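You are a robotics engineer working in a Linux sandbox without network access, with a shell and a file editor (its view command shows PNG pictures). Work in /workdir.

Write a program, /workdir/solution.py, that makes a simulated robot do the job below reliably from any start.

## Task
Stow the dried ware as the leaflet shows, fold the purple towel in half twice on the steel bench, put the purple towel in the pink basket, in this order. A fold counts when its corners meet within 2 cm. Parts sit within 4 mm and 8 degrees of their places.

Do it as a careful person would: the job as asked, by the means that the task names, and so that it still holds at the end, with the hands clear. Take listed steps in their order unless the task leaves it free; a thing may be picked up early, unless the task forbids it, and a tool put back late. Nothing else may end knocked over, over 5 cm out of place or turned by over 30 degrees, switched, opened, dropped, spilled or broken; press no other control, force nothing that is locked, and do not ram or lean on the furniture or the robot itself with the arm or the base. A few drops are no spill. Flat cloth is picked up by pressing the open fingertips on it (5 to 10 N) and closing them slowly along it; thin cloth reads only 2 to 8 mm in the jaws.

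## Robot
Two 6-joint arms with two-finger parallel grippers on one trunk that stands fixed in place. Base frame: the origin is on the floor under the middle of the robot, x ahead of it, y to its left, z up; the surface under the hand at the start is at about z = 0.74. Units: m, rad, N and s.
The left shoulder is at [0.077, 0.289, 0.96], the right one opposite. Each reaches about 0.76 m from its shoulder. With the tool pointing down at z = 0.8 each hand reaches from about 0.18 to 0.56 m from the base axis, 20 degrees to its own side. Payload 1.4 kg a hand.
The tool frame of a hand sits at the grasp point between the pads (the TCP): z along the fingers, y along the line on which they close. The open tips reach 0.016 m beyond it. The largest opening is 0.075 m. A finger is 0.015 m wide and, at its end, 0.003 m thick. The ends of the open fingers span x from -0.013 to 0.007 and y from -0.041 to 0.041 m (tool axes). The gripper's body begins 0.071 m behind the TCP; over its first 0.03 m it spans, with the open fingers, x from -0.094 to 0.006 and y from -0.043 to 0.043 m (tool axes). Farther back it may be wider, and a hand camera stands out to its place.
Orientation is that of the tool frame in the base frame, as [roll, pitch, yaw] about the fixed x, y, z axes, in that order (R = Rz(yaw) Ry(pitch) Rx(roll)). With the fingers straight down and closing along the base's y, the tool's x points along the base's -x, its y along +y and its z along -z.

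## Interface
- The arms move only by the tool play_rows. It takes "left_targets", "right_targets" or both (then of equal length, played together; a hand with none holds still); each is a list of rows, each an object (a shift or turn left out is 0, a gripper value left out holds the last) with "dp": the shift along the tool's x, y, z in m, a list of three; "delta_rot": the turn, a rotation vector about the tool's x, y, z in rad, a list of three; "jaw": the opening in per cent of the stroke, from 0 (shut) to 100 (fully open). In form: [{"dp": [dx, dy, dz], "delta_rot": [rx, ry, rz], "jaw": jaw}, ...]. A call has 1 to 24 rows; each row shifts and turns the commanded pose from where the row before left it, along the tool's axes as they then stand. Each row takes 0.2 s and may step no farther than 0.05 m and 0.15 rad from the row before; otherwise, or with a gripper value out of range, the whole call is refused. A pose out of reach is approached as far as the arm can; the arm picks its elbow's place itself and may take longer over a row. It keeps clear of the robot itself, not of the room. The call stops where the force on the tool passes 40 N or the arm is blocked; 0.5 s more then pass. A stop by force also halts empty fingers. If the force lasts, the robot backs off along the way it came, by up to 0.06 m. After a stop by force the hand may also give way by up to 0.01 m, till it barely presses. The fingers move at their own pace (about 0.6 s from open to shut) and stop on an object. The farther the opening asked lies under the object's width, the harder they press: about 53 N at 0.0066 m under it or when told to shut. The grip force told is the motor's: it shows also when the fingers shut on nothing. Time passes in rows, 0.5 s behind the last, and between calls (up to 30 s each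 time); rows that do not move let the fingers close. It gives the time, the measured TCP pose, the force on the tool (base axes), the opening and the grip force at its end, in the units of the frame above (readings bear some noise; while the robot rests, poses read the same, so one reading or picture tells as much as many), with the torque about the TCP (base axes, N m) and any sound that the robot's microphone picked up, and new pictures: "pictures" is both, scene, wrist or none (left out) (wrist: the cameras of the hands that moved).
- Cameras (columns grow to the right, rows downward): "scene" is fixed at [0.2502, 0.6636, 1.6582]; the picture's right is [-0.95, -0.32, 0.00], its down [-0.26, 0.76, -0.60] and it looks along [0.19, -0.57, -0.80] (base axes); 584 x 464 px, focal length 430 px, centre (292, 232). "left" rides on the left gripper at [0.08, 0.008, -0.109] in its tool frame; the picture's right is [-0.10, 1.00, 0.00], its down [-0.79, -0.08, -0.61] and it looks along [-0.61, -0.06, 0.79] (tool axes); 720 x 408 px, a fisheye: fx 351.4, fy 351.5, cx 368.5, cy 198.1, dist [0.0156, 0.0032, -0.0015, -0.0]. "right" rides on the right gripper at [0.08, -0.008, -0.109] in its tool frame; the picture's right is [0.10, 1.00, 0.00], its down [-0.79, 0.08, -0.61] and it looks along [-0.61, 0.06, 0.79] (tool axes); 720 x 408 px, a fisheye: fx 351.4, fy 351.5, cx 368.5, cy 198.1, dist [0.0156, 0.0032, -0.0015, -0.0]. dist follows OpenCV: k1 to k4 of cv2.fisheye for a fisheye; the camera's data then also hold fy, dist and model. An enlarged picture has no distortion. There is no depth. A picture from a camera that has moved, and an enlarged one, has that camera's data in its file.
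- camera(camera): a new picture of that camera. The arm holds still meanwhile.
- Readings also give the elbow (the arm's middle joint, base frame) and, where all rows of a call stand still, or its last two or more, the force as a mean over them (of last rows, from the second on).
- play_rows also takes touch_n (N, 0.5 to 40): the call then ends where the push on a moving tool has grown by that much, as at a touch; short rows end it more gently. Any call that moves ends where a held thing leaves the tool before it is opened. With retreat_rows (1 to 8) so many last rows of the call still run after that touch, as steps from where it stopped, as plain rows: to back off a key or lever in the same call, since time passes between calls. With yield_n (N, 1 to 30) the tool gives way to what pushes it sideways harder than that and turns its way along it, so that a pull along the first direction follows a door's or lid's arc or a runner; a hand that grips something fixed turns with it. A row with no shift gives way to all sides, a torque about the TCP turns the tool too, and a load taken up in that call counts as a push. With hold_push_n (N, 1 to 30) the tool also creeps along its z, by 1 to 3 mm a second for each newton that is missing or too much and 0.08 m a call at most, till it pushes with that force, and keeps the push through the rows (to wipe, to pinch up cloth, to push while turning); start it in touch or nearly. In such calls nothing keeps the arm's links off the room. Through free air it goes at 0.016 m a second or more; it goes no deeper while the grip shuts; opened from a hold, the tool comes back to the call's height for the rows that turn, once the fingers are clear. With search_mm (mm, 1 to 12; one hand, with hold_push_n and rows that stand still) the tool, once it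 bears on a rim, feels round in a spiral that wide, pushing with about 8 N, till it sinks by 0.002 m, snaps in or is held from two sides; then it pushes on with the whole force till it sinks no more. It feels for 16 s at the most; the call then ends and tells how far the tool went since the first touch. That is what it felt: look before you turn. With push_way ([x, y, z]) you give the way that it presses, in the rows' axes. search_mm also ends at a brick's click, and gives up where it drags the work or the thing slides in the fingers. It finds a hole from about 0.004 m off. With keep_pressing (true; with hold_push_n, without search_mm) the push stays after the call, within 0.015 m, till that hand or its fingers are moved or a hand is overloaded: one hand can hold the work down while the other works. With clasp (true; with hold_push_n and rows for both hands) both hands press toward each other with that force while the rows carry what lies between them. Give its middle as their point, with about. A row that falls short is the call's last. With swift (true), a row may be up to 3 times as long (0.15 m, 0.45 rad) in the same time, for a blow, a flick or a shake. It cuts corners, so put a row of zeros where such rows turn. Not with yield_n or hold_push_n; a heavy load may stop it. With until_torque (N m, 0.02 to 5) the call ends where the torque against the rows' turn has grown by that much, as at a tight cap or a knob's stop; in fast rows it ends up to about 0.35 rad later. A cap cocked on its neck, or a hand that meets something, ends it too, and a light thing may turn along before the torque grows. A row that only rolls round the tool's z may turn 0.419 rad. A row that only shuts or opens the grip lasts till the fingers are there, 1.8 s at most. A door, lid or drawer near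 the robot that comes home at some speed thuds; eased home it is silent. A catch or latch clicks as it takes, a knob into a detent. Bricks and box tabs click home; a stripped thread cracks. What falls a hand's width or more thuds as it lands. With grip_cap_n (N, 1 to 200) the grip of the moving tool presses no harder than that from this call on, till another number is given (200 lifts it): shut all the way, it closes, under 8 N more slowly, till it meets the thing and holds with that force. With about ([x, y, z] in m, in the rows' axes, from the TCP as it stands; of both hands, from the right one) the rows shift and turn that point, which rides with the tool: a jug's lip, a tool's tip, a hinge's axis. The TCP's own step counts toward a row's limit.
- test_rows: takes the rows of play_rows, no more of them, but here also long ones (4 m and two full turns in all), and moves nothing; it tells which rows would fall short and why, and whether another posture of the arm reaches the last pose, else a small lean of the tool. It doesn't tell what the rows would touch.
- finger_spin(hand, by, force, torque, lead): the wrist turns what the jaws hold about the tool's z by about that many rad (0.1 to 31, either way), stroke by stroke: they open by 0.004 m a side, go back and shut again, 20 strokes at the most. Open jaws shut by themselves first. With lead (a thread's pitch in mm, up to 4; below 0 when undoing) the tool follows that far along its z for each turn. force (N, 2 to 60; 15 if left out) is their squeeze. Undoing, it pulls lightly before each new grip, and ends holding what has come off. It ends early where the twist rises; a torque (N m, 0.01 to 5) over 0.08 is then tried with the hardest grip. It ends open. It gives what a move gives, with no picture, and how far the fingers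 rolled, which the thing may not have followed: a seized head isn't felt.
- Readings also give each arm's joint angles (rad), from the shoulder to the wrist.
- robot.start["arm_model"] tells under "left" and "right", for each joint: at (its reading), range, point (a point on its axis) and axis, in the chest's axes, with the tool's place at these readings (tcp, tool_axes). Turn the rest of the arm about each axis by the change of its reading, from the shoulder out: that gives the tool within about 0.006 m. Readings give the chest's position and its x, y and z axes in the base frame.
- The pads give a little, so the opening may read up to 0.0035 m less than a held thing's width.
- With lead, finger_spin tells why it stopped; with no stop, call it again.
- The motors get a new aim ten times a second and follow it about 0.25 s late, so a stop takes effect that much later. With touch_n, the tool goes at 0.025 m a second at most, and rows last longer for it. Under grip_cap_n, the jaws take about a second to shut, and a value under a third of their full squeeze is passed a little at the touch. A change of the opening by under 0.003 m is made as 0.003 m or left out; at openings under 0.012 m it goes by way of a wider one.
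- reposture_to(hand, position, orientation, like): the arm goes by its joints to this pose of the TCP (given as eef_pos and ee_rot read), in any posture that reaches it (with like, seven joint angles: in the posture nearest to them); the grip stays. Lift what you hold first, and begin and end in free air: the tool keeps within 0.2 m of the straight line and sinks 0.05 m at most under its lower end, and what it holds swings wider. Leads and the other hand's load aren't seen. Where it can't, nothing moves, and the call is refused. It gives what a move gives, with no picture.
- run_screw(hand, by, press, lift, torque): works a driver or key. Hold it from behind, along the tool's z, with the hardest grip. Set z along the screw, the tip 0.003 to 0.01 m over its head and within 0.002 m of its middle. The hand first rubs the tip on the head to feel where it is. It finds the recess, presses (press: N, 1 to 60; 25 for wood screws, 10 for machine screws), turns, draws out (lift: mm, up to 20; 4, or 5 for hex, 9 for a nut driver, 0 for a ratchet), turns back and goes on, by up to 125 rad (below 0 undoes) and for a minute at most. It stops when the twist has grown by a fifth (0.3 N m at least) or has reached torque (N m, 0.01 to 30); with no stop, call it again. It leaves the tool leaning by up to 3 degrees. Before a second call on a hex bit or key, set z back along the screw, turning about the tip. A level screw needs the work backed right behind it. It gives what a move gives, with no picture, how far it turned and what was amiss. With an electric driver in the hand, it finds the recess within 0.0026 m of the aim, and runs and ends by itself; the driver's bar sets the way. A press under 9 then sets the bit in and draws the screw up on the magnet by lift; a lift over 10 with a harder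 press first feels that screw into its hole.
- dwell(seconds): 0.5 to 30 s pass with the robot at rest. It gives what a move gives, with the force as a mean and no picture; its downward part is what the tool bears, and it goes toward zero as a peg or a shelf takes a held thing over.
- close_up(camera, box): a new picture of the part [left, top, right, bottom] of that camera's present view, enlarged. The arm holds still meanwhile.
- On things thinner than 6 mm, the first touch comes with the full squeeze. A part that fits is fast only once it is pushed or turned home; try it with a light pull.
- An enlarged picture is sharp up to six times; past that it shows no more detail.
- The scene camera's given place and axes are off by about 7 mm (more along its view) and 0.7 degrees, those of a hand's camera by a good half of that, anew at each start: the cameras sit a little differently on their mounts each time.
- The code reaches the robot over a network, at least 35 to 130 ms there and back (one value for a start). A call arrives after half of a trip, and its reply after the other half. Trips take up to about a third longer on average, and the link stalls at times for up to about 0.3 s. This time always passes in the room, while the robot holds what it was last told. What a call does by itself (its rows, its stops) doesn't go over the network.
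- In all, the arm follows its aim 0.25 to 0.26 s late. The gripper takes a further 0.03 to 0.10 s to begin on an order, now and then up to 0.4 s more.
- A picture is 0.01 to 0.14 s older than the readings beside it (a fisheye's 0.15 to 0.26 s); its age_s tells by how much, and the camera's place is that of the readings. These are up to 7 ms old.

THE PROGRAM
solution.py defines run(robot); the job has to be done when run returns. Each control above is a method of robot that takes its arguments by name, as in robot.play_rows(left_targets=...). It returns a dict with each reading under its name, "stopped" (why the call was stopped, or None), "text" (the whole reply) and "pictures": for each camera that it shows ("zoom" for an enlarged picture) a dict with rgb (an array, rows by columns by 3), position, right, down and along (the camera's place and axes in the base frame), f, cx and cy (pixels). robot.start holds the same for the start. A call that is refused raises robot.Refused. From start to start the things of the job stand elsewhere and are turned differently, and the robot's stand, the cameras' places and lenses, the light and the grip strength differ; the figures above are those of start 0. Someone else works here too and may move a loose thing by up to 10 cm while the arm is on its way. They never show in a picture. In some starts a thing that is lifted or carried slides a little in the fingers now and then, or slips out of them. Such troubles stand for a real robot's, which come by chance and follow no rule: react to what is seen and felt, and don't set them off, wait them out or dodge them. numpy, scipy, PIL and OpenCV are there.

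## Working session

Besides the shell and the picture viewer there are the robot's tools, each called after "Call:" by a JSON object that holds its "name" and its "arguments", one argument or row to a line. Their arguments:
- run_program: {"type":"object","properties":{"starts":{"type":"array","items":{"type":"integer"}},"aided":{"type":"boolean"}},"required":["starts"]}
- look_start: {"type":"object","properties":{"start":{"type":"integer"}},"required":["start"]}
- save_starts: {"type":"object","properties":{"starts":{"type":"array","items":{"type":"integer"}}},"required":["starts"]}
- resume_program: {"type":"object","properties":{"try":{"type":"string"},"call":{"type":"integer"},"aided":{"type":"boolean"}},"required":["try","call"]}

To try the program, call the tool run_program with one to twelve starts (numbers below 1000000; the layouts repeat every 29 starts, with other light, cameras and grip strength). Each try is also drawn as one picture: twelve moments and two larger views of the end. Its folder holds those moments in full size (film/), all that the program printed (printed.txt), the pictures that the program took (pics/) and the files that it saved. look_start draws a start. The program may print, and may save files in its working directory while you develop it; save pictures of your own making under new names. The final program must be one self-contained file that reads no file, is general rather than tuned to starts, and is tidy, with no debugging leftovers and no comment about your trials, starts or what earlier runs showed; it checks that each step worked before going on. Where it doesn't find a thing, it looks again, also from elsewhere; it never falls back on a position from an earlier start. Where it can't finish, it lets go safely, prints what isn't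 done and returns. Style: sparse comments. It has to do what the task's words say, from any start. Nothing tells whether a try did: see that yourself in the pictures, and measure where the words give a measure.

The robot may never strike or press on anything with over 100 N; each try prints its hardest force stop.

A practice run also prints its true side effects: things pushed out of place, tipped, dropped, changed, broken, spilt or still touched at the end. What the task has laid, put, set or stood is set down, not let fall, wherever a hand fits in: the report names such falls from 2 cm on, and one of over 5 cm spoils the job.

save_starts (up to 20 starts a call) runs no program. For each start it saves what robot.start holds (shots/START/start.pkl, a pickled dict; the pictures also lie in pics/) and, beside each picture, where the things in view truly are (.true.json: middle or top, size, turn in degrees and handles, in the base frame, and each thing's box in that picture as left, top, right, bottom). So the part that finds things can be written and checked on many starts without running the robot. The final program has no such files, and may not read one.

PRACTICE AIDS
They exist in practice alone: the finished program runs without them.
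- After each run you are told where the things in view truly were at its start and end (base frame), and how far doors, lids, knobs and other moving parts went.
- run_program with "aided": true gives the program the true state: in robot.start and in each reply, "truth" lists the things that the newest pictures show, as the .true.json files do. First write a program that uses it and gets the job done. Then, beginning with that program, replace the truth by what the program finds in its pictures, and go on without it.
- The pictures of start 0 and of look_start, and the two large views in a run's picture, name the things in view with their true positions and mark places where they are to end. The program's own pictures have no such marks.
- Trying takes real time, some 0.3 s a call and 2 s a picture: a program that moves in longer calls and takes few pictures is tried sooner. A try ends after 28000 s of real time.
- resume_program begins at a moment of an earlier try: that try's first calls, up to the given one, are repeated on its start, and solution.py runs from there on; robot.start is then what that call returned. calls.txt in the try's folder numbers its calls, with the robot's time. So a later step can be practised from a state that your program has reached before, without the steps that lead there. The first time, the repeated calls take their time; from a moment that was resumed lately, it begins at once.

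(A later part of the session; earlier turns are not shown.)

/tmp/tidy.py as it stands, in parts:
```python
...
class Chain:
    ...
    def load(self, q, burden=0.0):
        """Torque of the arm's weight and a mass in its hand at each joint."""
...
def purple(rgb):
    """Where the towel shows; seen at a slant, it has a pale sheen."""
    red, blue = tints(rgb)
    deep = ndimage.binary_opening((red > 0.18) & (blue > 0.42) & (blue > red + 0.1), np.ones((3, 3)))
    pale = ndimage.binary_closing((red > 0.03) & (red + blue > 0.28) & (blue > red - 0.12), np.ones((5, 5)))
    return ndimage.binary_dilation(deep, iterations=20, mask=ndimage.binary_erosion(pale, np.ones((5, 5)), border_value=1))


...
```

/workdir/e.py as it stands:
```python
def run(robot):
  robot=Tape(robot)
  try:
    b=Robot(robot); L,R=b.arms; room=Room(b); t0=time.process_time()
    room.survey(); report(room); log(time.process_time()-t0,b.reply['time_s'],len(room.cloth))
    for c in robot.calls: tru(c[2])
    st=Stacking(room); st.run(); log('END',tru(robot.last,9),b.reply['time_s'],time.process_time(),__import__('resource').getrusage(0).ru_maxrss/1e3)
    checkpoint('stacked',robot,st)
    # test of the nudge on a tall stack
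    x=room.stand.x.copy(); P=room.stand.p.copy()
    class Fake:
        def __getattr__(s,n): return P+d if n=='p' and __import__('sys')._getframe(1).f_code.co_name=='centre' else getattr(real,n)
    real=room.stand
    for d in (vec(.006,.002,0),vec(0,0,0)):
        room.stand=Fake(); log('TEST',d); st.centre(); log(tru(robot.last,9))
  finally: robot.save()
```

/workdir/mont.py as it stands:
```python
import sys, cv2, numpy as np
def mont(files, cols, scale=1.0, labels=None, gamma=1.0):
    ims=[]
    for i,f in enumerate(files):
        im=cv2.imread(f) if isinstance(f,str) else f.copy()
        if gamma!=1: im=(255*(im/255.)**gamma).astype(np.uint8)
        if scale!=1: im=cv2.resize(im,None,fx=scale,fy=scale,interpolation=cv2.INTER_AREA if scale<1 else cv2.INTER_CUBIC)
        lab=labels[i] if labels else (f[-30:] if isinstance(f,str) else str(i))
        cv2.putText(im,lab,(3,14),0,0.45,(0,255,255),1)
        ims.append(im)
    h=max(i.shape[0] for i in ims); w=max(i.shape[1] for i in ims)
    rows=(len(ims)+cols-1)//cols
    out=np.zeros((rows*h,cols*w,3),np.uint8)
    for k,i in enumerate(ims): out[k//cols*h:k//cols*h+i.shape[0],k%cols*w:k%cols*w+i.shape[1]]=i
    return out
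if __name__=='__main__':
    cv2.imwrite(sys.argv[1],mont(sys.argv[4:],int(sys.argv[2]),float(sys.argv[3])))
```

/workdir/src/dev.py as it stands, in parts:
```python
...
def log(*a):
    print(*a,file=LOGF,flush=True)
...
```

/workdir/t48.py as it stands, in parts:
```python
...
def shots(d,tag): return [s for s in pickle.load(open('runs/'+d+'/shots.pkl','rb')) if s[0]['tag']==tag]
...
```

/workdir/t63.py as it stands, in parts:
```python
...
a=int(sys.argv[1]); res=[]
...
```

```bash
cd /workdir; cat > t83.py <<'EOF'
import glob,re,sys,numpy as np
for n in sys.argv[1:]:
  for d in sorted(glob.glob('runs/%s_*'%n)):
    if not glob.glob(d+'/log.txt'): continue
    L=open(d+'/log.txt').read().split('\n'); out=[]
    for i,l in enumerate(L):
        if l.startswith('   nudge '):
            b=next(x for x in L[i::-1] if 'measure' in x); a=next(x for x in L[i:] if 'measure' in x)
            f=lambda x:re.findall(r'([BSL])\((-?\d+) (-?\d+) (-?\d+)\|(\d+)',x)[-1]
            back=list(map(float,l.split('[')[1].split(']')[0].split()))
            B,A=f(b),f(a); g=lambda x:float(x[1])*back[0]+float(x[2])*back[1]
            out.append('%s%s %s%s t%s %.0f>%.0f'%(B[0],B[3],l.split()[1][0],'P' if back[0]>0 else 'p',l.split()[-1][:2],g(B),g(A)))
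    if out: print(d[14:],' | '.join(out))
EOF
python3 t83.py 087 088; for d in runs/087_* runs/088_*; do echo -n "${d:14} "; grep DONE1 $d/log.txt | sed -e 's/DONE1 //' -e 's/ [0-9.]* wall.*//' -e 's/[BSL](/(/g'; done
```

```text
155 L8 rP t28 0>-0 | S13 rP t28 2>-3 | S12 rp t28 3>2 | B17 lP t37 7>-3 | B26 lp t28 6>-1
156 L8 lp t40 1>0 | S13 rp t28 5>1 | B17 rP t40 8>-4 | B26 lp t34 4>0 | B56 rp t34 10>2
157 S13 rp t28 2>2 | S13 lP t40 3>-2 | S12 lp t28 3>0
158 L8 lp t28 2>-1 | S12 rp t28 2>0 | B35 lp t43 4>2 | B46 lp t43 8>2
159 L8 lp t28 1>0 | S13 lP t37 5>-1 | S12 lp t28 2>2 | B17 rP t28 4>-2
160 S13 lP t28 6>-0 | S12 lp t28 1>1 | S12 lp t28 1>1 | B17 lP t28 4>2 | B17 lP t31 3>2
161 S13 lP t40 4>-3 | S12 lp t28 4>2 | B17 rP t28 2>-3 | B53 lp t40 4>2
162 S14 lp t28 2>-1 | S12 rp t28 2>1 | B26 lp t28 3>-1
163 S13 lP t34 5>-2 | B28 lp t37 2>2 | B28 rP t31 2>-1 | B28 rp t28 2>1
164 S14 rp t28 2>0 | S13 rP t40 4>-3 | S12 lp t28 3>1 | S12 lp t28 3>2 | B17 rP t43 2>-2 | B26 lp t28 3>2 | B26 rp t28 3>1
165 S13 lP t37 4>-2 | S12 lp t28 3>1
166 S13 rP t43 3>-2 | S12 rp t28 3>3 | B65 lp t34 3>1
167 S13 rP t28 2>-2 | B26 lp t28 4>0
168 S16 rp t28 20>2 | S13 lp t28 2>-0 | B45 lp t28 3>1
169 S13 rP t40 2>-1 | S12 rp t28 2>1 | B65 lp t40 1>0
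170 L9 rp t28 4>-0 | S13 lp t28 -2>-2 | S13 lP t40 3>1 | S13 rp t28 1>0 | S13 rP t37 -1>-4 | S13 rp t28 2>1 | B17 rP t40 -1>-2 | B31 lp t40 11>0 | B28 rp t31 3>1
171 L8 lp t40 2>2 | L8 lp t28 2>0 | S13 lP t34 2>-2 | S13 lp t28 3>1
172 S13 lP t34 3>-1 | S12 lp t28 2>2
173 L10 rp t37 6>-1 | S13 lP t31 3>-3 | S12 lp t28 4>1 | S12 rp t37 1>1 | B65 lP t43 8>8 | B65 lP t43 8>7 | B65 lP t43 7>7 | B65 lP t43 7>7 | B65 lP t43 7>5
174 S13 rp t28 5>4 | S12 lp t28 1>1 | S12 lP t37 2>1 | B48 lp t28 11>3 | B46 rp t28 3>2
175 L8 lp t28 3>-0 | S13 rP t40 3>-2 | B26 lp t28 4>-0
176 L8 rp t28 2>0 | S12 lp t28 1>1 | B26 lp t34 3>1
177 L10 rp t31 8>1 | S13 rP t43 3>-1 | B26 lp t28 3>-2
178 L8 rp t28 2>1 | S13 lP t31 5>2 | B26 rp t28 3>1
155 (0 0 8|0,7) (-1 -2 12|0,6) (1 0 17|0,2) (1 0 26|0,2) (1 0 35|0,2) (1 0 45|0,2) (1 1 53|0,2) (1 1 63|0,2)
156 (0 -1 8|0,2) (0 -1 12|0,4) (-1 -2 16|0,-11) (-1 -2 26|0,-11) (-1 -2 35|0,-10) (-1 -2 45|0,-10) (-1 -2 53|0,-10) (-1 -2 63|0,-10)
157 (0 -2 8|0,-2) (-1 -1 12|0,0) (1 -2 16|0,0) (1 -2 26|0,0) (1 -2 35|0,2) (1 -2 45|0,2) (1 -2 55|1,-1) (1 -2 64|1,-1)
158 (0 0 8|0,2) (1 0 12|0,2) (0 2 16|0,1) (0 2 26|0,1) (0 2 35|0,1) (0 2 45|0,2) (0 2 53|0,2) (0 2 63|0,-1)
159 (0 0 8|0,-3) (0 0 12|0,2) (-1 -1 16|0,-2) (-1 -1 26|0,-2) (-1 -1 35|0,-2) (-1 -1 45|0,-1) (-1 -1 53|0,-0) (-1 -1 63|0,-0)
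160 (0 0 8|0,2) (0 0 12|0,6) (0 -3 16|0,-1) (0 -3 26|0,-1) (0 -3 35|0,-0) (0 -3 45|0,-0) (-1 -3 53|0,-2) (-1 -3 63|0,-1)
161 (0 -1 8|0,1) (0 -1 12|0,2) (-2 -3 16|0,1) (-2 -3 26|0,0) (-2 -3 35|0,1) (-2 -3 45|0,2) (-2 -3 53|0,2) (-2 -3 63|0,2)
162 (-1 -1 8|0,2) (0 -2 12|0,2) (1 -1 17|0,-1) (1 -1 26|0,-1) (1 -1 35|0,-0) (1 -1 45|0,-1) (1 -1 53|0,0) (1 -1 63|0,-0)
163 (-1 0 8|0,0) (-1 1 12|0,2) (0 0 16|0,2) (0 0 27|0,-2) (0 0 37|0,-2) (0 0 46|0,-2) (0 0 57|0,6) (0 0 67|0,7)
164 (0 0 8|0,-2) (0 -1 12|0,2) (0 -1 16|0,1) (0 -1 26|0,1) (0 -1 35|0,0) (0 -1 45|0,2) (0 -1 53|0,1) (0 -1 63|0,2)
165 (0 -1 8|0,-1) (-1 0 12|0,4) (0 -1 17|0,0) (0 -1 26|0,2) (0 -1 35|0,0) (0 -1 45|0,1) (0 -1 53|0,0) (0 -1 63|0,2)
166 (0 -1 8|0,1) (0 -2 12|0,2) (-1 -1 17|0,4) (-1 -1 26|0,4) (-1 -1 36|0,4) (-1 -1 46|0,1) (-1 -1 55|0,1) (-1 0 65|0,2)
167 (-1 0 8|0,3) (-1 1 12|0,2) (1 0 17|0,2) (1 0 26|0,2) (1 0 35|0,2) (1 0 45|0,3) (1 0 55|0,-2) (1 0 67|1,2)
168 (-1 -1 8|0,-4) (0 -1 12|0,-0) (-2 0 17|0,0) (-2 0 26|0,0) (-2 0 36|0,1) (-2 0 45|0,1) (-2 0 54|0,1) (-3 0 65|3,4)
169 (0 0 8|0,2) (0 -1 12|0,3) (0 1 16|0,-0) (1 1 26|0,-0) (1 1 35|0,-2) (1 1 46|0,4) (1 1 55|0,4) (1 1 65|0,4)
170 (-1 -1 8|0,2) (0 0 12|0,2) (2 -2 16|0,0) (2 -2 27|0,-4) (2 -2 37|0,-4) (2 -2 46|0,-4) (2 -2 57|1,2) (2 -2 69|1,-2)
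171 (-1 0 8|0,4) (-1 0 12|0,0) (1 1 17|0,-2) (1 1 26|0,-2) (1 1 35|0,-2) (1 1 45|0,-2) (1 1 53|0,-2) (1 1 63|0,-2)
172 (0 -1 8|0,0) (-1 -1 12|0,-0) (0 0 16|0,0) (1 0 26|0,1) (1 0 35|0,0) (1 0 45|0,0) (1 -1 56|1,-7) (1 0 67|0,-2)
173 (1 -1 8|0,-2) (1 0 12|0,4) (5 3 17|0,2) (5 3 26|0,2) (5 3 35|0,1) (5 2 45|0,2) (5 2 53|0,2) (5 2 63|0,2)
174 (0 -1 8|0,-4) (1 -1 12|0,1) (1 -1 16|0,-4) (1 -1 26|0,-4) (1 -1 36|0,-5) (1 -1 45|0,-5) (0 0 57|2,4) (-1 2 71|8,-10)
175 (-1 -1 8|0,1) (-1 -1 12|0,3) (-1 -3 16|0,-2) (-1 -3 26|0,-2) (-1 -3 35|0,-2) (-2 -3 45|0,-2) (-2 -3 53|0,-2) (-2 -3 63|0,-2)
176 (0 -1 8|0,5) (0 0 12|0,2) (0 -2 16|0,-3) (0 -2 26|0,-3) (0 -2 35|0,-3) (0 -2 46|0,2) (0 -2 55|0,2) (0 -2 64|0,2)
177 (0 -1 8|0,9) (0 -1 12|0,6) (2 -1 16|0,-2) (2 -1 26|0,-4) (2 -1 35|0,-4) (2 -1 46|0,-2) (2 -1 54|0,-2) (2 -1 64|0,-2)
178 (-1 -1 8|0,1) (0 -2 12|0,2) (0 -1 16|0,-0) (0 -1 26|0,-0) (1 -1 35|0,-2) (1 -1 45|0,-1) (1 -1 53|0,-1) (0 -1 64|0,2)
```

```bash
cd /workdir; sed -n '/^def ytru/,$p' src/dev.py; cat > t84.py <<'EOF'
import glob,re,sys,numpy as np,collections
D=collections.defaultdict(list)
for d in sorted(glob.glob('runs/08[3578]_*')):
    if not glob.glob(d+'/log.txt'): continue
    L=open(d+'/log.txt').read().split('\n')
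    for i,l in enumerate(L):
        m=re.match(r'plan bowl (\w+) \((\d+), (-?1), (-?\d+)',l)
        if m:
            H=[]
            for x in L[i+1:i+10]:
                if x.startswith('plan') or 'AGAIN' in x: break
                if 'yawerr' in x: H.append((float(x.split()[3]),float(x.split()[-1])*1e3))
            if len(H)==3: D[int(m[2])%22.5].append((H[0][0],H[2][0],H[2][1],int(m[3]),m[1][0]))
for k in sorted(D):
    A=np.array([x[:4] for x in D[k]])
    print(k,len(A),'first %.1f+-%.1f last %.1f+-%.1f gap %.1f+-%.1f'%(A[:,0].mean(),A[:,0].std(),A[:,1].mean(),A[:,1].std(),A[:,2].mean(),A[:,2].std()),' side+ %.1f side- %.1f'%(A[A[:,3]>0,1].mean(),A[A[:,3]<0,1].mean()))
EOF
python3 t84.py 2>/dev/null
```

```text
def ytru(rep,thing):
    T=[t for t in rep.get('truth',[]) if ('bowl' in t['name'] or 'basin' in t['name'])]
    if not T or thing.kind is LADLE: return ''
    t=min(T,key=lambda t:np.linalg.norm(vec(*t['centre'])-thing.point(0,0,.027)))
    return 'yawerr %.1f'%((t['yaw']-bearing(thing.R[:,0])+11.25)%22.5-11.25)
def quick(room):
    "clears the left tray without looking"
    st=Stacking(room); b=room.body; arm=b.left; st.park(b.right); st.look_at_ring(arm,24,-90)
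    for i,t in enumerate(sorted([t for t in room.all_of(BOWL) if t.p[1]>room.stand.p[1]],key=lambda t:dist(t.p,room.stand.p))):
      seat=at(room.stand.p,BENCH+.012+.012*i); high=BENCH+.08+.012*i
      for k in range(3):
       try:
        for _ in range(3):
            p,R=pinch_pose(t,*st.plan(arm,t,seat))
            st.travel(arm,p-.03*R[:,2]+.03*UP,R,.88,jaw=AJAR+.008,rest=2); old=t.p; t=st.relocate(room.look(arm),t)
            if dist(old,t.p)<.01: break
        p,R=pinch_pose(t,*st.plan(arm,t,seat))
        b.move({arm:[(p-.02*R[:,2],R),(p,R)]},step=.015,rest=1); b.grip([arm],0,3)
        held=(BOWL,R.T@(t.p-p),R.T@t.R); room.forget(t); arm.burden=.2
        first=st.holding(arm,held,at(t.p,high)); spin=st.best_spin(arm,held,seat,high); last=st.holding(arm,held,at(seat,high),spin)
        b.move({arm:[first,last,st.holding(arm,held,seat+.006*UP,spin)]},step=.03,rest=1)
        b.grip([arm],.016,1); arm.burden=0; b.move({arm:[(arm.goal()[0]-.025*arm.R[:,2],None),(arm.goal()[0]-.03*arm.R[:,2]+.04*UP,None)]},step=.02)
        break
       except Again as e:
        log('quick',e); st.withdraw(arm); b.anchor([arm])
        if t not in room.things: break
    st.park(arm)
def trayerr(job):
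    T=[t for t in things(job.room.robot.last,'tray') if t['centre'][1]>.1]
    if T and STANDXY:
        t=T[0]; p=vec(*t['centre'])+at(job.room.stand.p-STANDXY[0],0); a=np.radians(t['yaw']+90)
        log('   REL rim err %.1f yaw %d/%.1f at %.0f'%((job.rim-(p[1]-.155+(job.far-.12-p[0])*a))*1e3,t['yaw']+90,bearing(job.tray.R[:,0]),(t['centre'][1]-STANDXY[0][1])*1e3-266.5))
Arm.force=property(lambda s:np.array(s.reply[s.side+"_force"],float))
0.0 59 first -0.5+-1.7 last -0.6+-2.2 gap 4.1+-0.2  side+ 0.0 side- -1.6
2.5 12 first -0.4+-2.6 last -0.1+-2.7 gap 3.9+-0.3  side+ 0.2 side- -0.6
5.0 4 first 1.8+-3.6 last 1.1+-4.1 gap 3.8+-0.6  side+ 5.5 side- -0.3
7.5 30 first -0.6+-2.0 last -0.8+-2.0 gap 3.2+-0.6  side+ 0.9 side- -2.3
10.0 20 first -0.0+-1.4 last -0.0+-1.5 gap 3.0+-0.4  side+ 0.4 side- -1.6
12.5 59 first 0.1+-1.1 last -0.1+-1.2 gap 2.9+-0.2  side+ 0.5 side- -0.3
15.0 9 first 1.9+-2.8 last 2.0+-3.0 gap 3.2+-0.4  side+ 3.8 side- 0.6
17.5 23 first 2.4+-1.8 last 2.6+-2.1 gap 3.0+-0.4  side+ 2.7 side- 2.3
20.0 64 first 0.4+-2.1 last 0.9+-2.5 gap 4.0+-0.3  side+ 2.7 side- 0.1
```

```bash
cd /workdir; cat > t85.py <<'EOF'
import pickle,sys
from off import *
S=pickle.load(open('runs/088_start170/shots.pkl','rb'))
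F=[s for s in S if s and s[0]['tag']=='final']
ims=[]
for s in F:
    for v in s:
        im=cv2.imdecode(v['data']['rgb'],1); m=purple(im); o=im[...,::-1].copy()
        c=cv2.findContours(m.astype(np.uint8),cv2.RETR_LIST,cv2.CHAIN_APPROX_NONE)[0]; cv2.drawContours(o,c,-1,(0,255,0),1); ims.append(np.ascontiguousarray(o[::-1,::-1]))
cv2.imwrite('v/a.png',mont(ims,2,.7))
EOF
python3 t85.py; cat > t86.py <<'EOF'
exec(open('t84.py').read().split('for k in sorted')[0])
for k in (7.5,10,12.5,15): print(k,[(x[0],x[1],round(x[2],1)) for x in D[k] if x[2]>3.45 or abs(x[1])>3])
EOF
python3 t86.py
```

```text
7.5 [(1.0, 2.3, 3.9), (5.0, 5.1, 4.1), (-1.2, -0.9, 3.7), (0.1, 1.0, 3.8), (-0.4, -0.7, 3.9), (1.5, 0.9, 3.9), (0.2, 0.9, 3.8), (-3.1, -3.4, 2.6), (0.9, 0.4, 3.8), (1.2, 1.2, 3.9), (-0.6, -0.2, 3.6), (2.8, 1.7, 4.0), (-3.3, -3.3, 2.7), (0.1, -0.2, 3.6), (2.2, 3.0, 4.0)]
10 [(2.5, 3.3, 3.6), (1.2, 2.1, 3.5), (1.4, 1.0, 3.7)]
12.5 [(-1.3, -1.5, 3.5), (2.3, 3.7, 2.7)]
15 [(3.3, 3.3, 3.4), (8.9, 9.3, 3.4), (2.9, 3.5, 2.6), (-0.7, -1.1, 4.0)]
```

View /workdir/v/a.png

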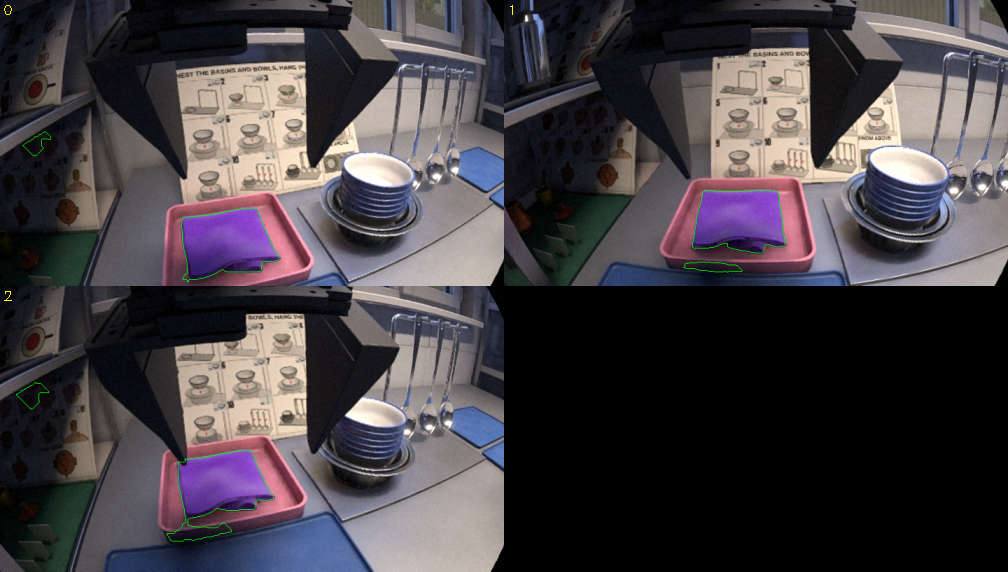

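```bash
cd /workdir && ls && wc -l src/*.py && cat mk.sh
```

```text
__pycache__
basin_cases.pkl
basin_views.pkl
cal1.py
cal2.py
cal3.py
cal4.py
cals.pkl
crop.py
e.py
e1.py
e10.py
e11.py
e12.py
e13.py
e2.py
e3.py
e4.py
e5.py
e5lib.py
e6.py
e6_R2.py
e7.py
e8.py
e9.py
ed.py
fin.py
final_083.py
kin.py
l2.sh
l3.sh
l4.sh
lad.py
ladle.npy
ladle_views.pkl
last.sh
lv.py
m6.sh
mk.sh
mkroom.py
mont.py
off.py
old_f_ladles_085.py
old_f_ladles_087.py
old_g_towel.py
old_g_towel_066.py
old_g_towel_068.py
old_g_towel_074.py
old_g_towel_082.py
old_g_towel_087.py
old_g_towel_R1.py
old_g_towel_arch.py
old_g_towel_arch2.py
old_g_towel_hook.py
oor.pkl
pics
runs
score.py
shots
solution.py
src
start0
strip.py
t1.py
t10.py
t11.py
t11b.py
t12.py
t13.py
t14.py
t15.py
t16.py
t17.py
t18.py
t19.py
t2.py
t2.sh
t20.py
t21.py
t22.py
t23.py
t24.py
t25.py
t26.py
t27.py
t28.py
t29.py
t3.py
t3.sh
t30.py
t31.py
t32.py
t33.py
t34.py
t35.py
t36.py
t37.py
t38.py
t39.py
t4.py
t40.py
t41.py
t42.py
t43.py
t44.py
t45.py
t46.py
t47.py
t48.py
t49.py
t5.py
t50.py
t51.py
t52.py
t53.py
t54.py
t55.py
t56.py
t57.py
t58.py
t59.py
t6.py
t60.py
t61.py
t62.py
t63.py
t64.py
t65.py
t66.py
t67.py
t68.py
t69.py
t7.py
t70.py
t71.py
t72.py
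t73.py
t74.py
t75.py
t76.py
t77.py
t78.py
t79.py
t8.py
t80.py
t81.py
t82.py
t83.py
t84.py
t85.py
t86.py
t9.py
tl.sh
tune.py
v
v009_0.pkl
v009_1.pkl
v009_21.pkl
v009_3.pkl
var
   181 src/a_core.py
   201 src/b_arm.py
   443 src/c_sight.py
   248 src/d_room.py
   150 src/dev.py
   434 src/e_ware.py
   377 src/f_ladles.py
    74 src/g_shape.py
   513 src/g_towel.py
    36 src/h_main.py
    55 src/x0.py
  2712 total
#!/bin/bash
# dev build: core + dev helpers + e.py
cat src/[a-h]_*.py src/dev.py ${1:-e.py} > solution.py; python3 -m py_compile solution.py
```

```bash
cd /workdir && cat src/e_ware.py
```

```text
# For a pinch on the rim: its radius and height, the slope of the wall, how deep the tips go, and the mass.
PINCH = {BOWL: (0.0595, 0.053, 22, 0.009, 0.2),
         SMALL_BASIN: (0.0745, 0.05, 42, 0.02, 0.1),
         LARGE_BASIN: (0.0885, 0.056, 42, 0.024, 0.15)}
ORDER = [LARGE_BASIN, SMALL_BASIN] + [BOWL] * BOWLS
SEATS = 0.008, 0.012, 0.016
# The ware nests as deep as the leaflet shows only if it is turned by whole facets.
BOWL_STEP, FACET = 0.01, 22.5
# Radius and height at which the fingers bear on the rim, from inside and from outside.
RIMS = {BOWL: ((0.0555, 0.052), (0.0605, 0.052)),
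        SMALL_BASIN: ((0.0655, 0.0475), (0.079, 0.049)),
        LARGE_BASIN: ((0.0808, 0.053), (0.092, 0.0546))}
# How far a vessel, and a ladle, may have moved in the fingers: from the usual to a bad slide.
SLIPS = (((0.0015, 0.0012, 0.0015, 0.04, 0.04, 0.02), (0.003, 0.0015, 0.004, 0.12, 0.15, 0.03), (0.005, 0.002, 0.006, 0.12, 0.4, 0.05)),
         ((0.002, 0.0006, 0.0007, 0.03, 0.04, 0.01), (0.006, 0.001, 0.002, 0.08, 0.15, 0.03), (0.012, 0.001, 0.003, 0.15, 0.4, 0.05)))
AJAR, FORK = 0.032, 0.056
TRIES = 5


def upright(axis):
    """The least turn that makes an axis vertical."""
    return turn(unit(np.cross(axis, UP)) * np.arccos(np.clip(axis[2], -1, 1)))


def limited(v, most):
    return v * min(1, most / (np.linalg.norm(v) + 1e-12))


def pinch_pose(thing, azimuth, side, lean):
    """The hand's pose for a pinch on the rim of a vessel."""
    radius, height, slope, depth, _ = PINCH[thing.kind]
    square = tool(azimuth + 180, slope, 90 * side)
    R = square @ about((0, 1, 0), lean)
    p = radius * heading(azimuth) + height * UP + depth * square[:, 2] - TIP * R[:, 2] + 0.003 * R[:, 0]
    tipped = upright(thing.R[:, 2]).T if thing.tilt > 2 else np.eye(3)
    return thing.p + tipped @ p, tipped @ R


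class Job:
    """What the steps share: the robot, the room and ways through it."""

    def __init__(self, room):
        self.room, self.body = room, room.body

    def other(self, arm):
        return self.body.left if arm is self.body.right else self.body.right

    def nearest_arm(self, p):
        return min(self.body.arms, key=lambda arm: dist(arm.foot, p))

    def travel(self, arm, p, R, over=0.9, **options):
        """Goes up, across and down to a pose."""
        start, R0 = arm.goal()
        path = [(at(start, over), R0)] if start[2] < over - 0.01 and dist(start, p) > 0.03 else []
        if p[2] < over - 0.01 and dist(start, p) > 0.03:
            path.append((at(p, over), R))
        self.body.move({arm: [*path, (p, R)]}, **options)

    def park(self, arm, **options):
        if dist(arm.p, (0.26, 0.33 * arm.sign)) > 0.02:
            self.travel(arm, vec(0.26, 0.33 * arm.sign, 0.97), tool(), 0.95, **options)

    def withdraw(self, arm):
        """Lets go where the hand is, and backs out along the fingers."""
        arm.burden, arm.aim = 0, arm.read_pose()
        with suppress(Again):
            self.body.grip([arm], min(arm.gap + 0.012, OPEN))
        for way in (-0.04 * arm.R[:, 2], 0.04 * UP):
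            with suppress(Again):
                self.body.shift(arm, way, step=0.012)

    def in_hand(self, arm, view, held):
        """The held thing (kind, place and axes in the hand), measured anew."""
        (p, R), (kind, offset, axes) = view.hand, held
        fits = []
        for spread, first in zip(SLIPS[kind is LADLE], (2500, 12000, 30000)):
            thing = Thing(kind, p + R @ offset, R @ axes, vec(*spread), (p + 0.01 * R[:, 2], R))
            fits.append((view.polish(thing, first=first) - 0.01 * len(fits), thing))
            if fits[-1][0] > CLEAR[kind] + 0.1 * (kind is LADLE):
                break
        clear, thing = max(fits, key=lambda f: f[0])
        log('   in hand', ytru(self.room.robot.last, thing), np.round([f[0] for f in fits], 2), (thing.x[:3] * 1e3).round(1), np.degrees(thing.x[3:]).round(1), 'tilt %.1f' % thing.tilt, arm.gap)
        if arm.gap < 0.0012 or clear < 0.6 * CLEAR[kind]:
            raise Again("it is not in the hand")
        return kind, R.T @ (thing.p - p), R.T @ thing.R

    def carried(self, arm, held):
        p, R = arm.pose
        return Thing(held[0], p + R @ held[1], R @ held[2])

    def view_of(self, arm, target, aside=0, distance=0.27):
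        """Takes the hand's camera to a place from which it sees a target."""
        self.park(self.other(arm))
        for tilt in range(10, 71, 10):
            p, R = self.room.vantage(arm, target, tool(arm.azimuth(target) + aside, tilt), distance)
            if self.ease(arm, p, R, OPEN) < 1:
                self.travel(arm, p, R, 0.93, jaw=OPEN, rest=3)
                return self.room.look(arm)
        return None

    def ease(self, arm, p, R, gap, skip=(), back=0.0, spare=0.06):
        """How well a pose suits: 0 is best, above 1 it cannot be taken."""
        reach = min(arm.spare(p, R), arm.spare(p + back * UP, R))
        if reach < spare:
            return 9.0
        fingers, body = hand_points(p, R, gap)
        room = min(self.room.clearance(fingers, skip), self.room.clearance(body) - 0.004)
        inner = dist(p - 0.2 * R[:, 2], arm.foot)
        if room < 0.002 or inner < 0.13:
            return 9.0
        trunk = np.maximum(body[:, 0] - 0.15, np.abs(body[:, 1]) - 0.24).min()
        return np.dot((0.35, 0.4, 0.2, 0.9), np.maximum(0, 1 - vec(reach / 0.3, room / 0.015, inner / 0.2, trunk / 0.03)))


class Stacking(Job):
    """Nests the basins and bowls on the stand's ring."""

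    def __init__(self, room):
        super().__init__(room)
        self.stack, self.upset, self.failed, self.pinch = [], [], [], None
        self.last_seen, self.dropped = room.stand.p, False

    def offset(self, thing):
        return at(thing.point(0, 0, 0.04) - self.room.stand.p, 0)

    def seat(self):
        """Where the foot of the next vessel belongs."""
        axis, level = self.room.stand.p, len(self.stack)
        if level < 3:
            return at(axis, BENCH + SEATS[level])
        off, usual = limited(self.offset(self.stack[-1]), 0.008), BENCH + SEATS[2] + BOWL_STEP * (level - 3)
        z = usual + 0.7 * np.clip(self.stack[-1].p[2] - usual, -0.004, 0.006)
        return at(axis + off - limited(off, 0.0015), z + BOWL_STEP)

    def hover(self):
        return max([BENCH + 0.04] + [t.p[2] + t.kind.height for t in self.stack]) + 0.012

    def plan(self, arm, thing, seat):
        """The pinch that suits both the vessel's place and its seat; None if there is none."""
        seated, home, plans = Thing(thing.kind, seat), arm.azimuth(seat) + 180, []
        for side in (1, -1):
            for lean in (0, -12, -24, -36, -45):
                there = min(self.ease(arm, *pinch_pose(seated, home + a, side, lean), 0.02, self.stack,
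                                      self.hover() - seat[2], 0.12) for a in range(-90, 91, 10))
                if there < 1:
                    failed = [a for p, (a, s, _) in self.failed if s == side and dist(p, thing.p) < 0.03]
                    here, azimuth = min((self.ease(arm, *pinch_pose(thing, a, side, lean), AJAR, [thing], 0.07)
                                         + sum(abs(wrap(a - b)) < 35 for b in failed), a) for a in range(0, 360, 10))
                    plans.append((here + there + abs(lean) / 100, azimuth, side, lean))
        return min(plans)[1:] if plans and min(plans)[0] < 5 else None

    def spare_places(self, kind, near):
        """Free flat places for a vessel between the robot and the stand, the nearest first."""
        room, places = self.room, []
        for x in np.arange(0.27, room.stand.p[0] - 0.04, 0.02):
            for y in np.arange(-0.5, 0.3, 0.02) + room.stand.p[1]:
                z = room.ground(vec(x, y, 0), kind.discs[-1][0])
                if z and all(dist((x, y), t.p) > t.kind.radius + kind.radius + 0.02 for t in room.things if t.kind.discs):
                    places.append(vec(x, y, z))
        return sorted(places, key=lambda p: dist(p, near))

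    def route(self, thing):
        """The arm that takes a vessel, and where to: its seat or, if that is too far, within the other arm's reach."""
        arm, seat = self.nearest_arm(thing.p), self.seat()
        for hand in (arm, self.other(arm)):
            if self.plan(hand, thing, seat):
                return hand, seat, True
        for place in self.spare_places(thing.kind, self.other(arm).foot)[:120:4]:
            if self.plan(arm, thing, place) and self.plan(self.other(arm), Thing(thing.kind, place), seat):
                return arm, place, False
        raise GiveUp(f"a {thing.kind.name} is out of reach")

    def relocate(self, view, thing):
        """Replaces a listed vessel by what this picture shows of it."""
        self.room.forget(thing)
        self.last_seen = thing.p
        seen = self.room.locate(view, thing.kind, thing.p)
        if seen is None:
            raise Again("it is not where it was")
        self.room.things.append(seen)
        log('   moved %.1f tilt %.1f' % (1e3 * dist(seen.p, thing.p), seen.tilt))
        return seen

    def pick(self, arm, thing, seat):
        body, room = self.body, self.room
        for _ in range(4):
            pinch = self.plan(arm, thing, seat)
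            log('plan', thing.kind.name, arm.side, pinch, body.reply['time_s'])
            if pinch is None:
                raise Again("there is no pinch for it")
            self.pinch = thing.p, pinch
            p, R = pinch_pose(thing, *pinch)
            self.travel(arm, p - 0.035 * R[:, 2] + 0.025 * UP, R, 0.88, jaw=AJAR, rest=3)
            before, thing = thing, self.relocate(room.look(arm), thing)
            if dist(before.p, thing.p) < 0.012:
                break
        p, R = pinch_pose(thing, *pinch)
        body.go(arm, p - 0.02 * R[:, 2], R, step=0.02, rest=3)
        before, thing = thing, self.relocate(room.snap(arm), thing)
        if dist(before.p, thing.p) > 0.006:
            raise Again("it was moved")
        p, R = pinch_pose(thing, *pinch)
        body.trim(arm, p - 0.02 * R[:, 2], R, 0.002, 1)
        body.shift(arm, 0.02 * R[:, 2], step=0.008, rest=1)
        body.trim(arm, p, R, 0.001, 2)
        log('   miss', (R.T @ (arm.p - p) * 1e3).round(1))
        p, R = arm.pose
        room.forget(thing)
        body.grip([arm], 0.012, 2)
        body.grip([arm], 0)
        arm.burden = PINCH[thing.kind][4]
        body.shift(arm, 0.015 * UP, step=0.008, rest=3)
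        return self.in_hand(arm, room.snap(arm), (thing.kind, R.T @ (thing.p - p), R.T @ thing.R))

    def level(self, held, centre, R):
        """The hand's pose that holds the vessel upright at a place."""
        R = upright(R @ held[2][:, 2]) @ R
        return centre - R @ held[1], R

    def holding(self, arm, held, centre, spin=0.0):
        """The same, with the vessel turned by whole facets."""
        R = self.level(held, centre, arm.R)[1]
        yaw = bearing(R @ held[2][:, 0])
        return self.level(held, centre, about(UP, FACET * round((yaw + spin) / FACET) - yaw) @ R)

    def best_spin(self, arm, held, seat, high):
        for spare in (0.02, -0.04, -0.1):
            cost, spin = min((self.ease(arm, *self.holding(arm, held, seat, s), 0.02, self.stack, high - seat[2], spare)
                              + abs(s) / 2000, s) for s in np.arange(-180, 180, FACET))
            if cost < 5:
                return spin
        raise Again("it sits badly in the hand")

    def carry(self, arm, held, seat, high):
        """Brings a vessel over its seat, as low as the things on the way allow."""
        low = BENCH + 0.072
        first = self.level(held, at(self.carried(arm, held).p, low), arm.R)
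        last = self.holding(arm, held, at(seat, high), self.best_spin(arm, held, seat, high))
        before = last[0] - 0.1 * heading(arm.azimuth(seat)) * (high > low), last[1]
        middle = arm.midway(first, before)
        middle = self.level(held, at(middle[0] + middle[1] @ held[1], max(high, low)), middle[1])
        self.body.move({arm: [first, middle, before, last]}, step=0.03, angle=0.1, rest=3)
        return self.in_hand(arm, self.room.look(arm, [self.carried(arm, held)]), held)

    def set_down(self, arm, held, seat, nested):
        """Lets a vessel go just above its seat, where the outer finger is still clear of the rim below."""
        body, room, kind = self.body, self.room, held[0]
        away = unit(at(seat - arm.p, 0))
        tight = nested and kind is SMALL_BASIN
        seat = seat + (0.002 * UP + 0.0055 * away if tight else 0.003 * UP if nested and kind is BOWL else 0.0015 * UP)
        p, R = self.holding(arm, held, seat + 0.007 * UP)
        body.trim(arm, at(p, arm.p[2]), R, 0.002, 1)
        body.shift(arm, (p[2] - arm.p[2]) * UP, step=0.012, rest=1)
        body.trim(arm, p, R, 0.001, 2)
        held = self.in_hand(arm, room.snap(arm), held)
        body.trim(arm, *self.holding(arm, held, seat), 0.001, 3)
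        log('   near ', ((self.carried(arm, held).p - at(room.stand.p, BENCH)) * 1e3).round(1), arm.force, tru(body.reply))
        body.shift(arm, -0.002 * away, jaw=arm.gap + (0.0055 if tight else 0.012), rest=1)
        log('   open ', ((self.carried(arm, held).p - at(room.stand.p, BENCH)) * 1e3).round(1), arm.force, tru(body.reply))
        arm.burden = 0
        if tight:
            body.grip([arm], arm.gap + 0.012, 4, 0.0062 * arm.R[:, 1] * np.sign(arm.R[:, 1] @ away))
        body.shift(arm, -(PINCH[kind][3] + 0.012) * arm.R[:, 2] - 0.005 * away * tight, step=0.006)
        log('   back ', 'away', away[:2].round(2), arm.force, tru(body.reply))
        body.shift(arm, 0.035 * UP - 0.005 * arm.R[:, 2], jaw=AJAR, rest=3)

    def measure(self, arm, kind, around, view=None, others=()):
        """The vessel that lies at a place in the stack, or None."""
        thing = Thing(kind, around, spread=vec(0.004, 0.004, 0.002, 0.03, 0.03, 1e-5) if kind is BOWL else STANDING)
        view = view or self.room.look(arm, [thing])
        clear = view.polish(thing, others)
        log('   measure', kind.name[0], '%.2f' % clear, (self.offset(thing)[:2] * 1e3).round(1), 'z %.1f tilt %.1f' % ((thing.p[2] - BENCH) * 1e3, thing.tilt), tru(self.body.robot.last, 3), ''.join(t.kind.name[0] for t in view.marks))
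        thing.landmark = False
        return thing if clear > 0.8 * CLEAR[kind] else None

    def look_at_ring(self, arm, tilt=24, roll=90):
        ring = self.room.stand.p
        self.park(self.other(arm))
        p = at(ring - 0.085 * heading(arm.azimuth(ring)), max(0.87, self.hover() + 0.045))
        self.travel(arm, *arm.leaned(p, tool(arm.azimuth(ring), tilt, roll), 0.1), jaw=AJAR, rest=3)
        return self.room.look(arm)

    def exposed(self):
        """The vessels of the stack that can still be seen and moved, from the top down."""
        return self.stack[::-1][:2 if len(self.stack) == 2 else 1]

    def remeasure(self, arm):
        for hand in (arm, self.other(arm)):
            view, seen = self.look_at_ring(hand), []
            for thing in self.exposed():
                seen.append(self.measure(hand, thing.kind, thing.p, view, [t for t in seen if t]))
                if seen[-1]:
                    self.stack[self.stack.index(thing)] = self.room.things[self.room.things.index(thing)] = seen[-1]
            if seen[0]:
                return
        raise Again("the top of the stack is not seen")

    def nudge_pose(self, centre, kind, azimuth, tilt, pull):
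        """The pose in which both open fingers just touch a vessel's near rim, from inside or outside."""
        radius, height = RIMS[kind][not pull]
        x, y, z = (0.0064, 0.0041, 0.002) if pull else (-0.008, 0, 0.013)
        R = tool(azimuth, tilt)
        return centre + height * UP - np.sqrt(radius ** 2 - (FORK / 2 + y) ** 2) * heading(azimuth) - R @ vec(x, 0, z), R

    def centre(self, tried):
        """Moves the stack's top to the middle: the two fingers, like a fork, pull or push a near rim."""
        body, exposed, ways = self.body, self.exposed(), []
        nudges = [(exposed[0], self.offset(exposed[0]), True)]
        if len(self.stack) != 3:
            nudges.append((exposed[-1], np.mean([self.offset(t) for t in exposed], axis=0), False))
        for (thing, off, pull), arm, aside in product(nudges, body.arms, range(-45, 46, 15)):
            goal = at(self.room.stand.p + self.offset(thing) - off, thing.p[2])
            azimuth = arm.azimuth(goal) + aside
            poses = [self.nudge_pose(goal, thing.kind, azimuth, tilt, pull) for tilt in range(28, 46, 3)]
            pose = next((pose for pose in poses if arm.spare(pose[0] + 0.012 * heading(azimuth) + 0.02 * UP, pose[1]) > 0.08), None)
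            back = heading(azimuth) * (1 if pull else -1)
            score = unit(off) @ back - abs(aside) / 400 + 0.1 * (dist(arm.p, goal) < 0.25)
            if pose and score > 0.4 and off @ back > 0.0012 and self.ease(arm, *pose, FORK, self.stack) < 1:
                ways.append((score + 0.1 * pull - 0.3 * tried.count((arm, pull)), arm, pull, pose, back, off))
        if not ways:
            return False
        _, arm, pull, (p, R), back, off = max(ways, key=lambda w: w[0])
        tried.append((arm, pull))
        log('   nudge', arm.side, back.round(2), np.degrees(np.arccos(-R[2, 2])).round())
        self.park(self.other(arm))
        start = p + off + 0.004 * back
        self.travel(arm, start + 0.025 * UP, R, max(0.9, self.hover() + 0.03), jaw=FORK, rest=3)
        self.room.look(arm)
        body.go(arm, start, R, step=0.01, rest=1)
        body.trim(arm, start, R, 0.001, 2)
        body.shift(arm, p - start, step=0.002, rest=1)
        body.trim(arm, p, R, 0.0007, 2)
        log('   nudged', ((arm.p - p) * 1e3).round(1), arm.force, tru(body.reply))
        body.move({arm: [(p + 0.006 * back + 0.003 * UP, R), (p + 0.008 * back + 0.03 * UP, R)]}, step=0.008)
        self.remeasure(arm)
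        return True

    def learn_ring(self):
        """Looks at the empty ring from the postures in which the hands will work there."""
        left, right = self.body.arms
        for arm, tilt, roll in ((left, 24, -90), (left, 24, 90), (right, 24, -90), (right, 42, 90)):
            self.look_at_ring(arm, tilt, roll)
        self.room.fixed = len(self.room.views)

    def add(self, thing):
        self.stack.append(thing)
        self.room.things.append(thing)

    def seek(self, kind):
        """Looks for a vessel that is not where it should be: on the stack, where it was last, then everywhere."""
        room, seat = self.room, self.seat()
        if dist(self.last_seen, seat) < 0.15:
            arm = self.nearest_arm(seat)
            seen = self.measure(arm, kind, seat, self.look_at_ring(arm))
            if seen and seen.p[2] > seat[2] - 0.005 and seen.tilt < 12:
                return self.add(seen)
        sweep = [vec(x, y + room.stand.p[1], BENCH) for x in (0.3, 0.52) for y in (-0.55, -0.3, -0.05, 0.2)]
        sweep.sort(key=lambda p: dist(p, self.last_seen))
        for place, aside in [(self.last_seen, 0), (self.last_seen, 40), *[(p, 0) for p in sweep]]:
            view = self.view_of(self.nearest_arm(place), at(place, BENCH + 0.04), aside)
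            if view and (seen := room.locate(view, kind, at(place, BENCH), 0.25)):
                log('   found', seen.p, seen.tilt)
                self.upset += [seen.p] * self.dropped
                self.dropped = False
                return room.things.append(seen)
        raise GiveUp(f"a {kind.name} was not found")

    def loose(self, kind):
        return [t for t in self.room.all_of(kind) if t not in self.stack]

    def put_back(self, arm):
        """After a mishap: lowers what may still be in the fingers till it stands, and lets go."""
        if arm.burden:
            self.last_seen, self.dropped = at(arm.p, BENCH), True
        if arm.burden and arm.gap > 0.0012:
            with suppress(Again):
                self.body.shift(arm, (BENCH + 0.045 - arm.p[2]) * UP, step=0.005, touch_n=8)
        self.withdraw(arm)

    def take_one(self, kind):
        """One attempt to bring a vessel of this kind to the stack, or nearer to it."""
        room = self.room
        if len(self.loose(kind)) < ORDER[len(self.stack):].count(kind):
            return self.seek(kind)
        thing = min(self.loose(kind), key=lambda t: dist(t.p, room.stand.p) + any(dist(t.p, p) < 0.03 for p in self.upset))
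        arm, seat, nested = self.route(thing)
        self.park(self.other(arm))
        try:
            held = self.pick(arm, thing, seat)
            held = self.carry(arm, held, seat, self.hover() if nested else BENCH + 0.072)
            self.set_down(arm, held, seat, nested)
        except Again as trouble:
            self.failed += [self.pinch] * isinstance(trouble, OutOfReach)
            self.put_back(arm)
            raise
        self.last_seen = seat
        if nested:
            seen = self.measure(arm, kind, seat)
            if seen and seen.p[2] > seat[2] - 0.005:
                self.add(seen)
        elif seen := room.locate(room.look(arm), kind, seat):
            room.things.append(seen)

    def is_true(self, within):
        return all(np.linalg.norm(self.offset(thing)) < within for thing in self.exposed())

    def true_up(self):
        """Checks the vessel that was set last, by a second look where in doubt, and nudges it to its place."""
        within = 0.002 if len(self.stack) < 5 else 0.003
        if len(self.stack) in (2, len(ORDER)) or not self.is_true(within):
            self.remeasure(min(self.body.arms, key=lambda arm: dist(arm.p, self.room.stand.p)))
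        tried = []
        for nudges in range(5):
            if self.is_true(within + 0.0003 * nudges) or not self.centre(tried):
                return

    def run(self):
        self.learn_ring()
        for level, kind in enumerate(ORDER):
            for _ in range(3 * TRIES):
                try:
                    if len(self.stack) > level:
                        self.true_up()
                        break
                    self.take_one(kind)
                except Again as why:
                    log('   AGAIN', why)
                    for arm in self.body.arms:
                        if arm.p[2] < 0.87:
                            self.withdraw(arm)
            if len(self.stack) == level:
                raise GiveUp(f"a {kind.name} could not be stacked")
```

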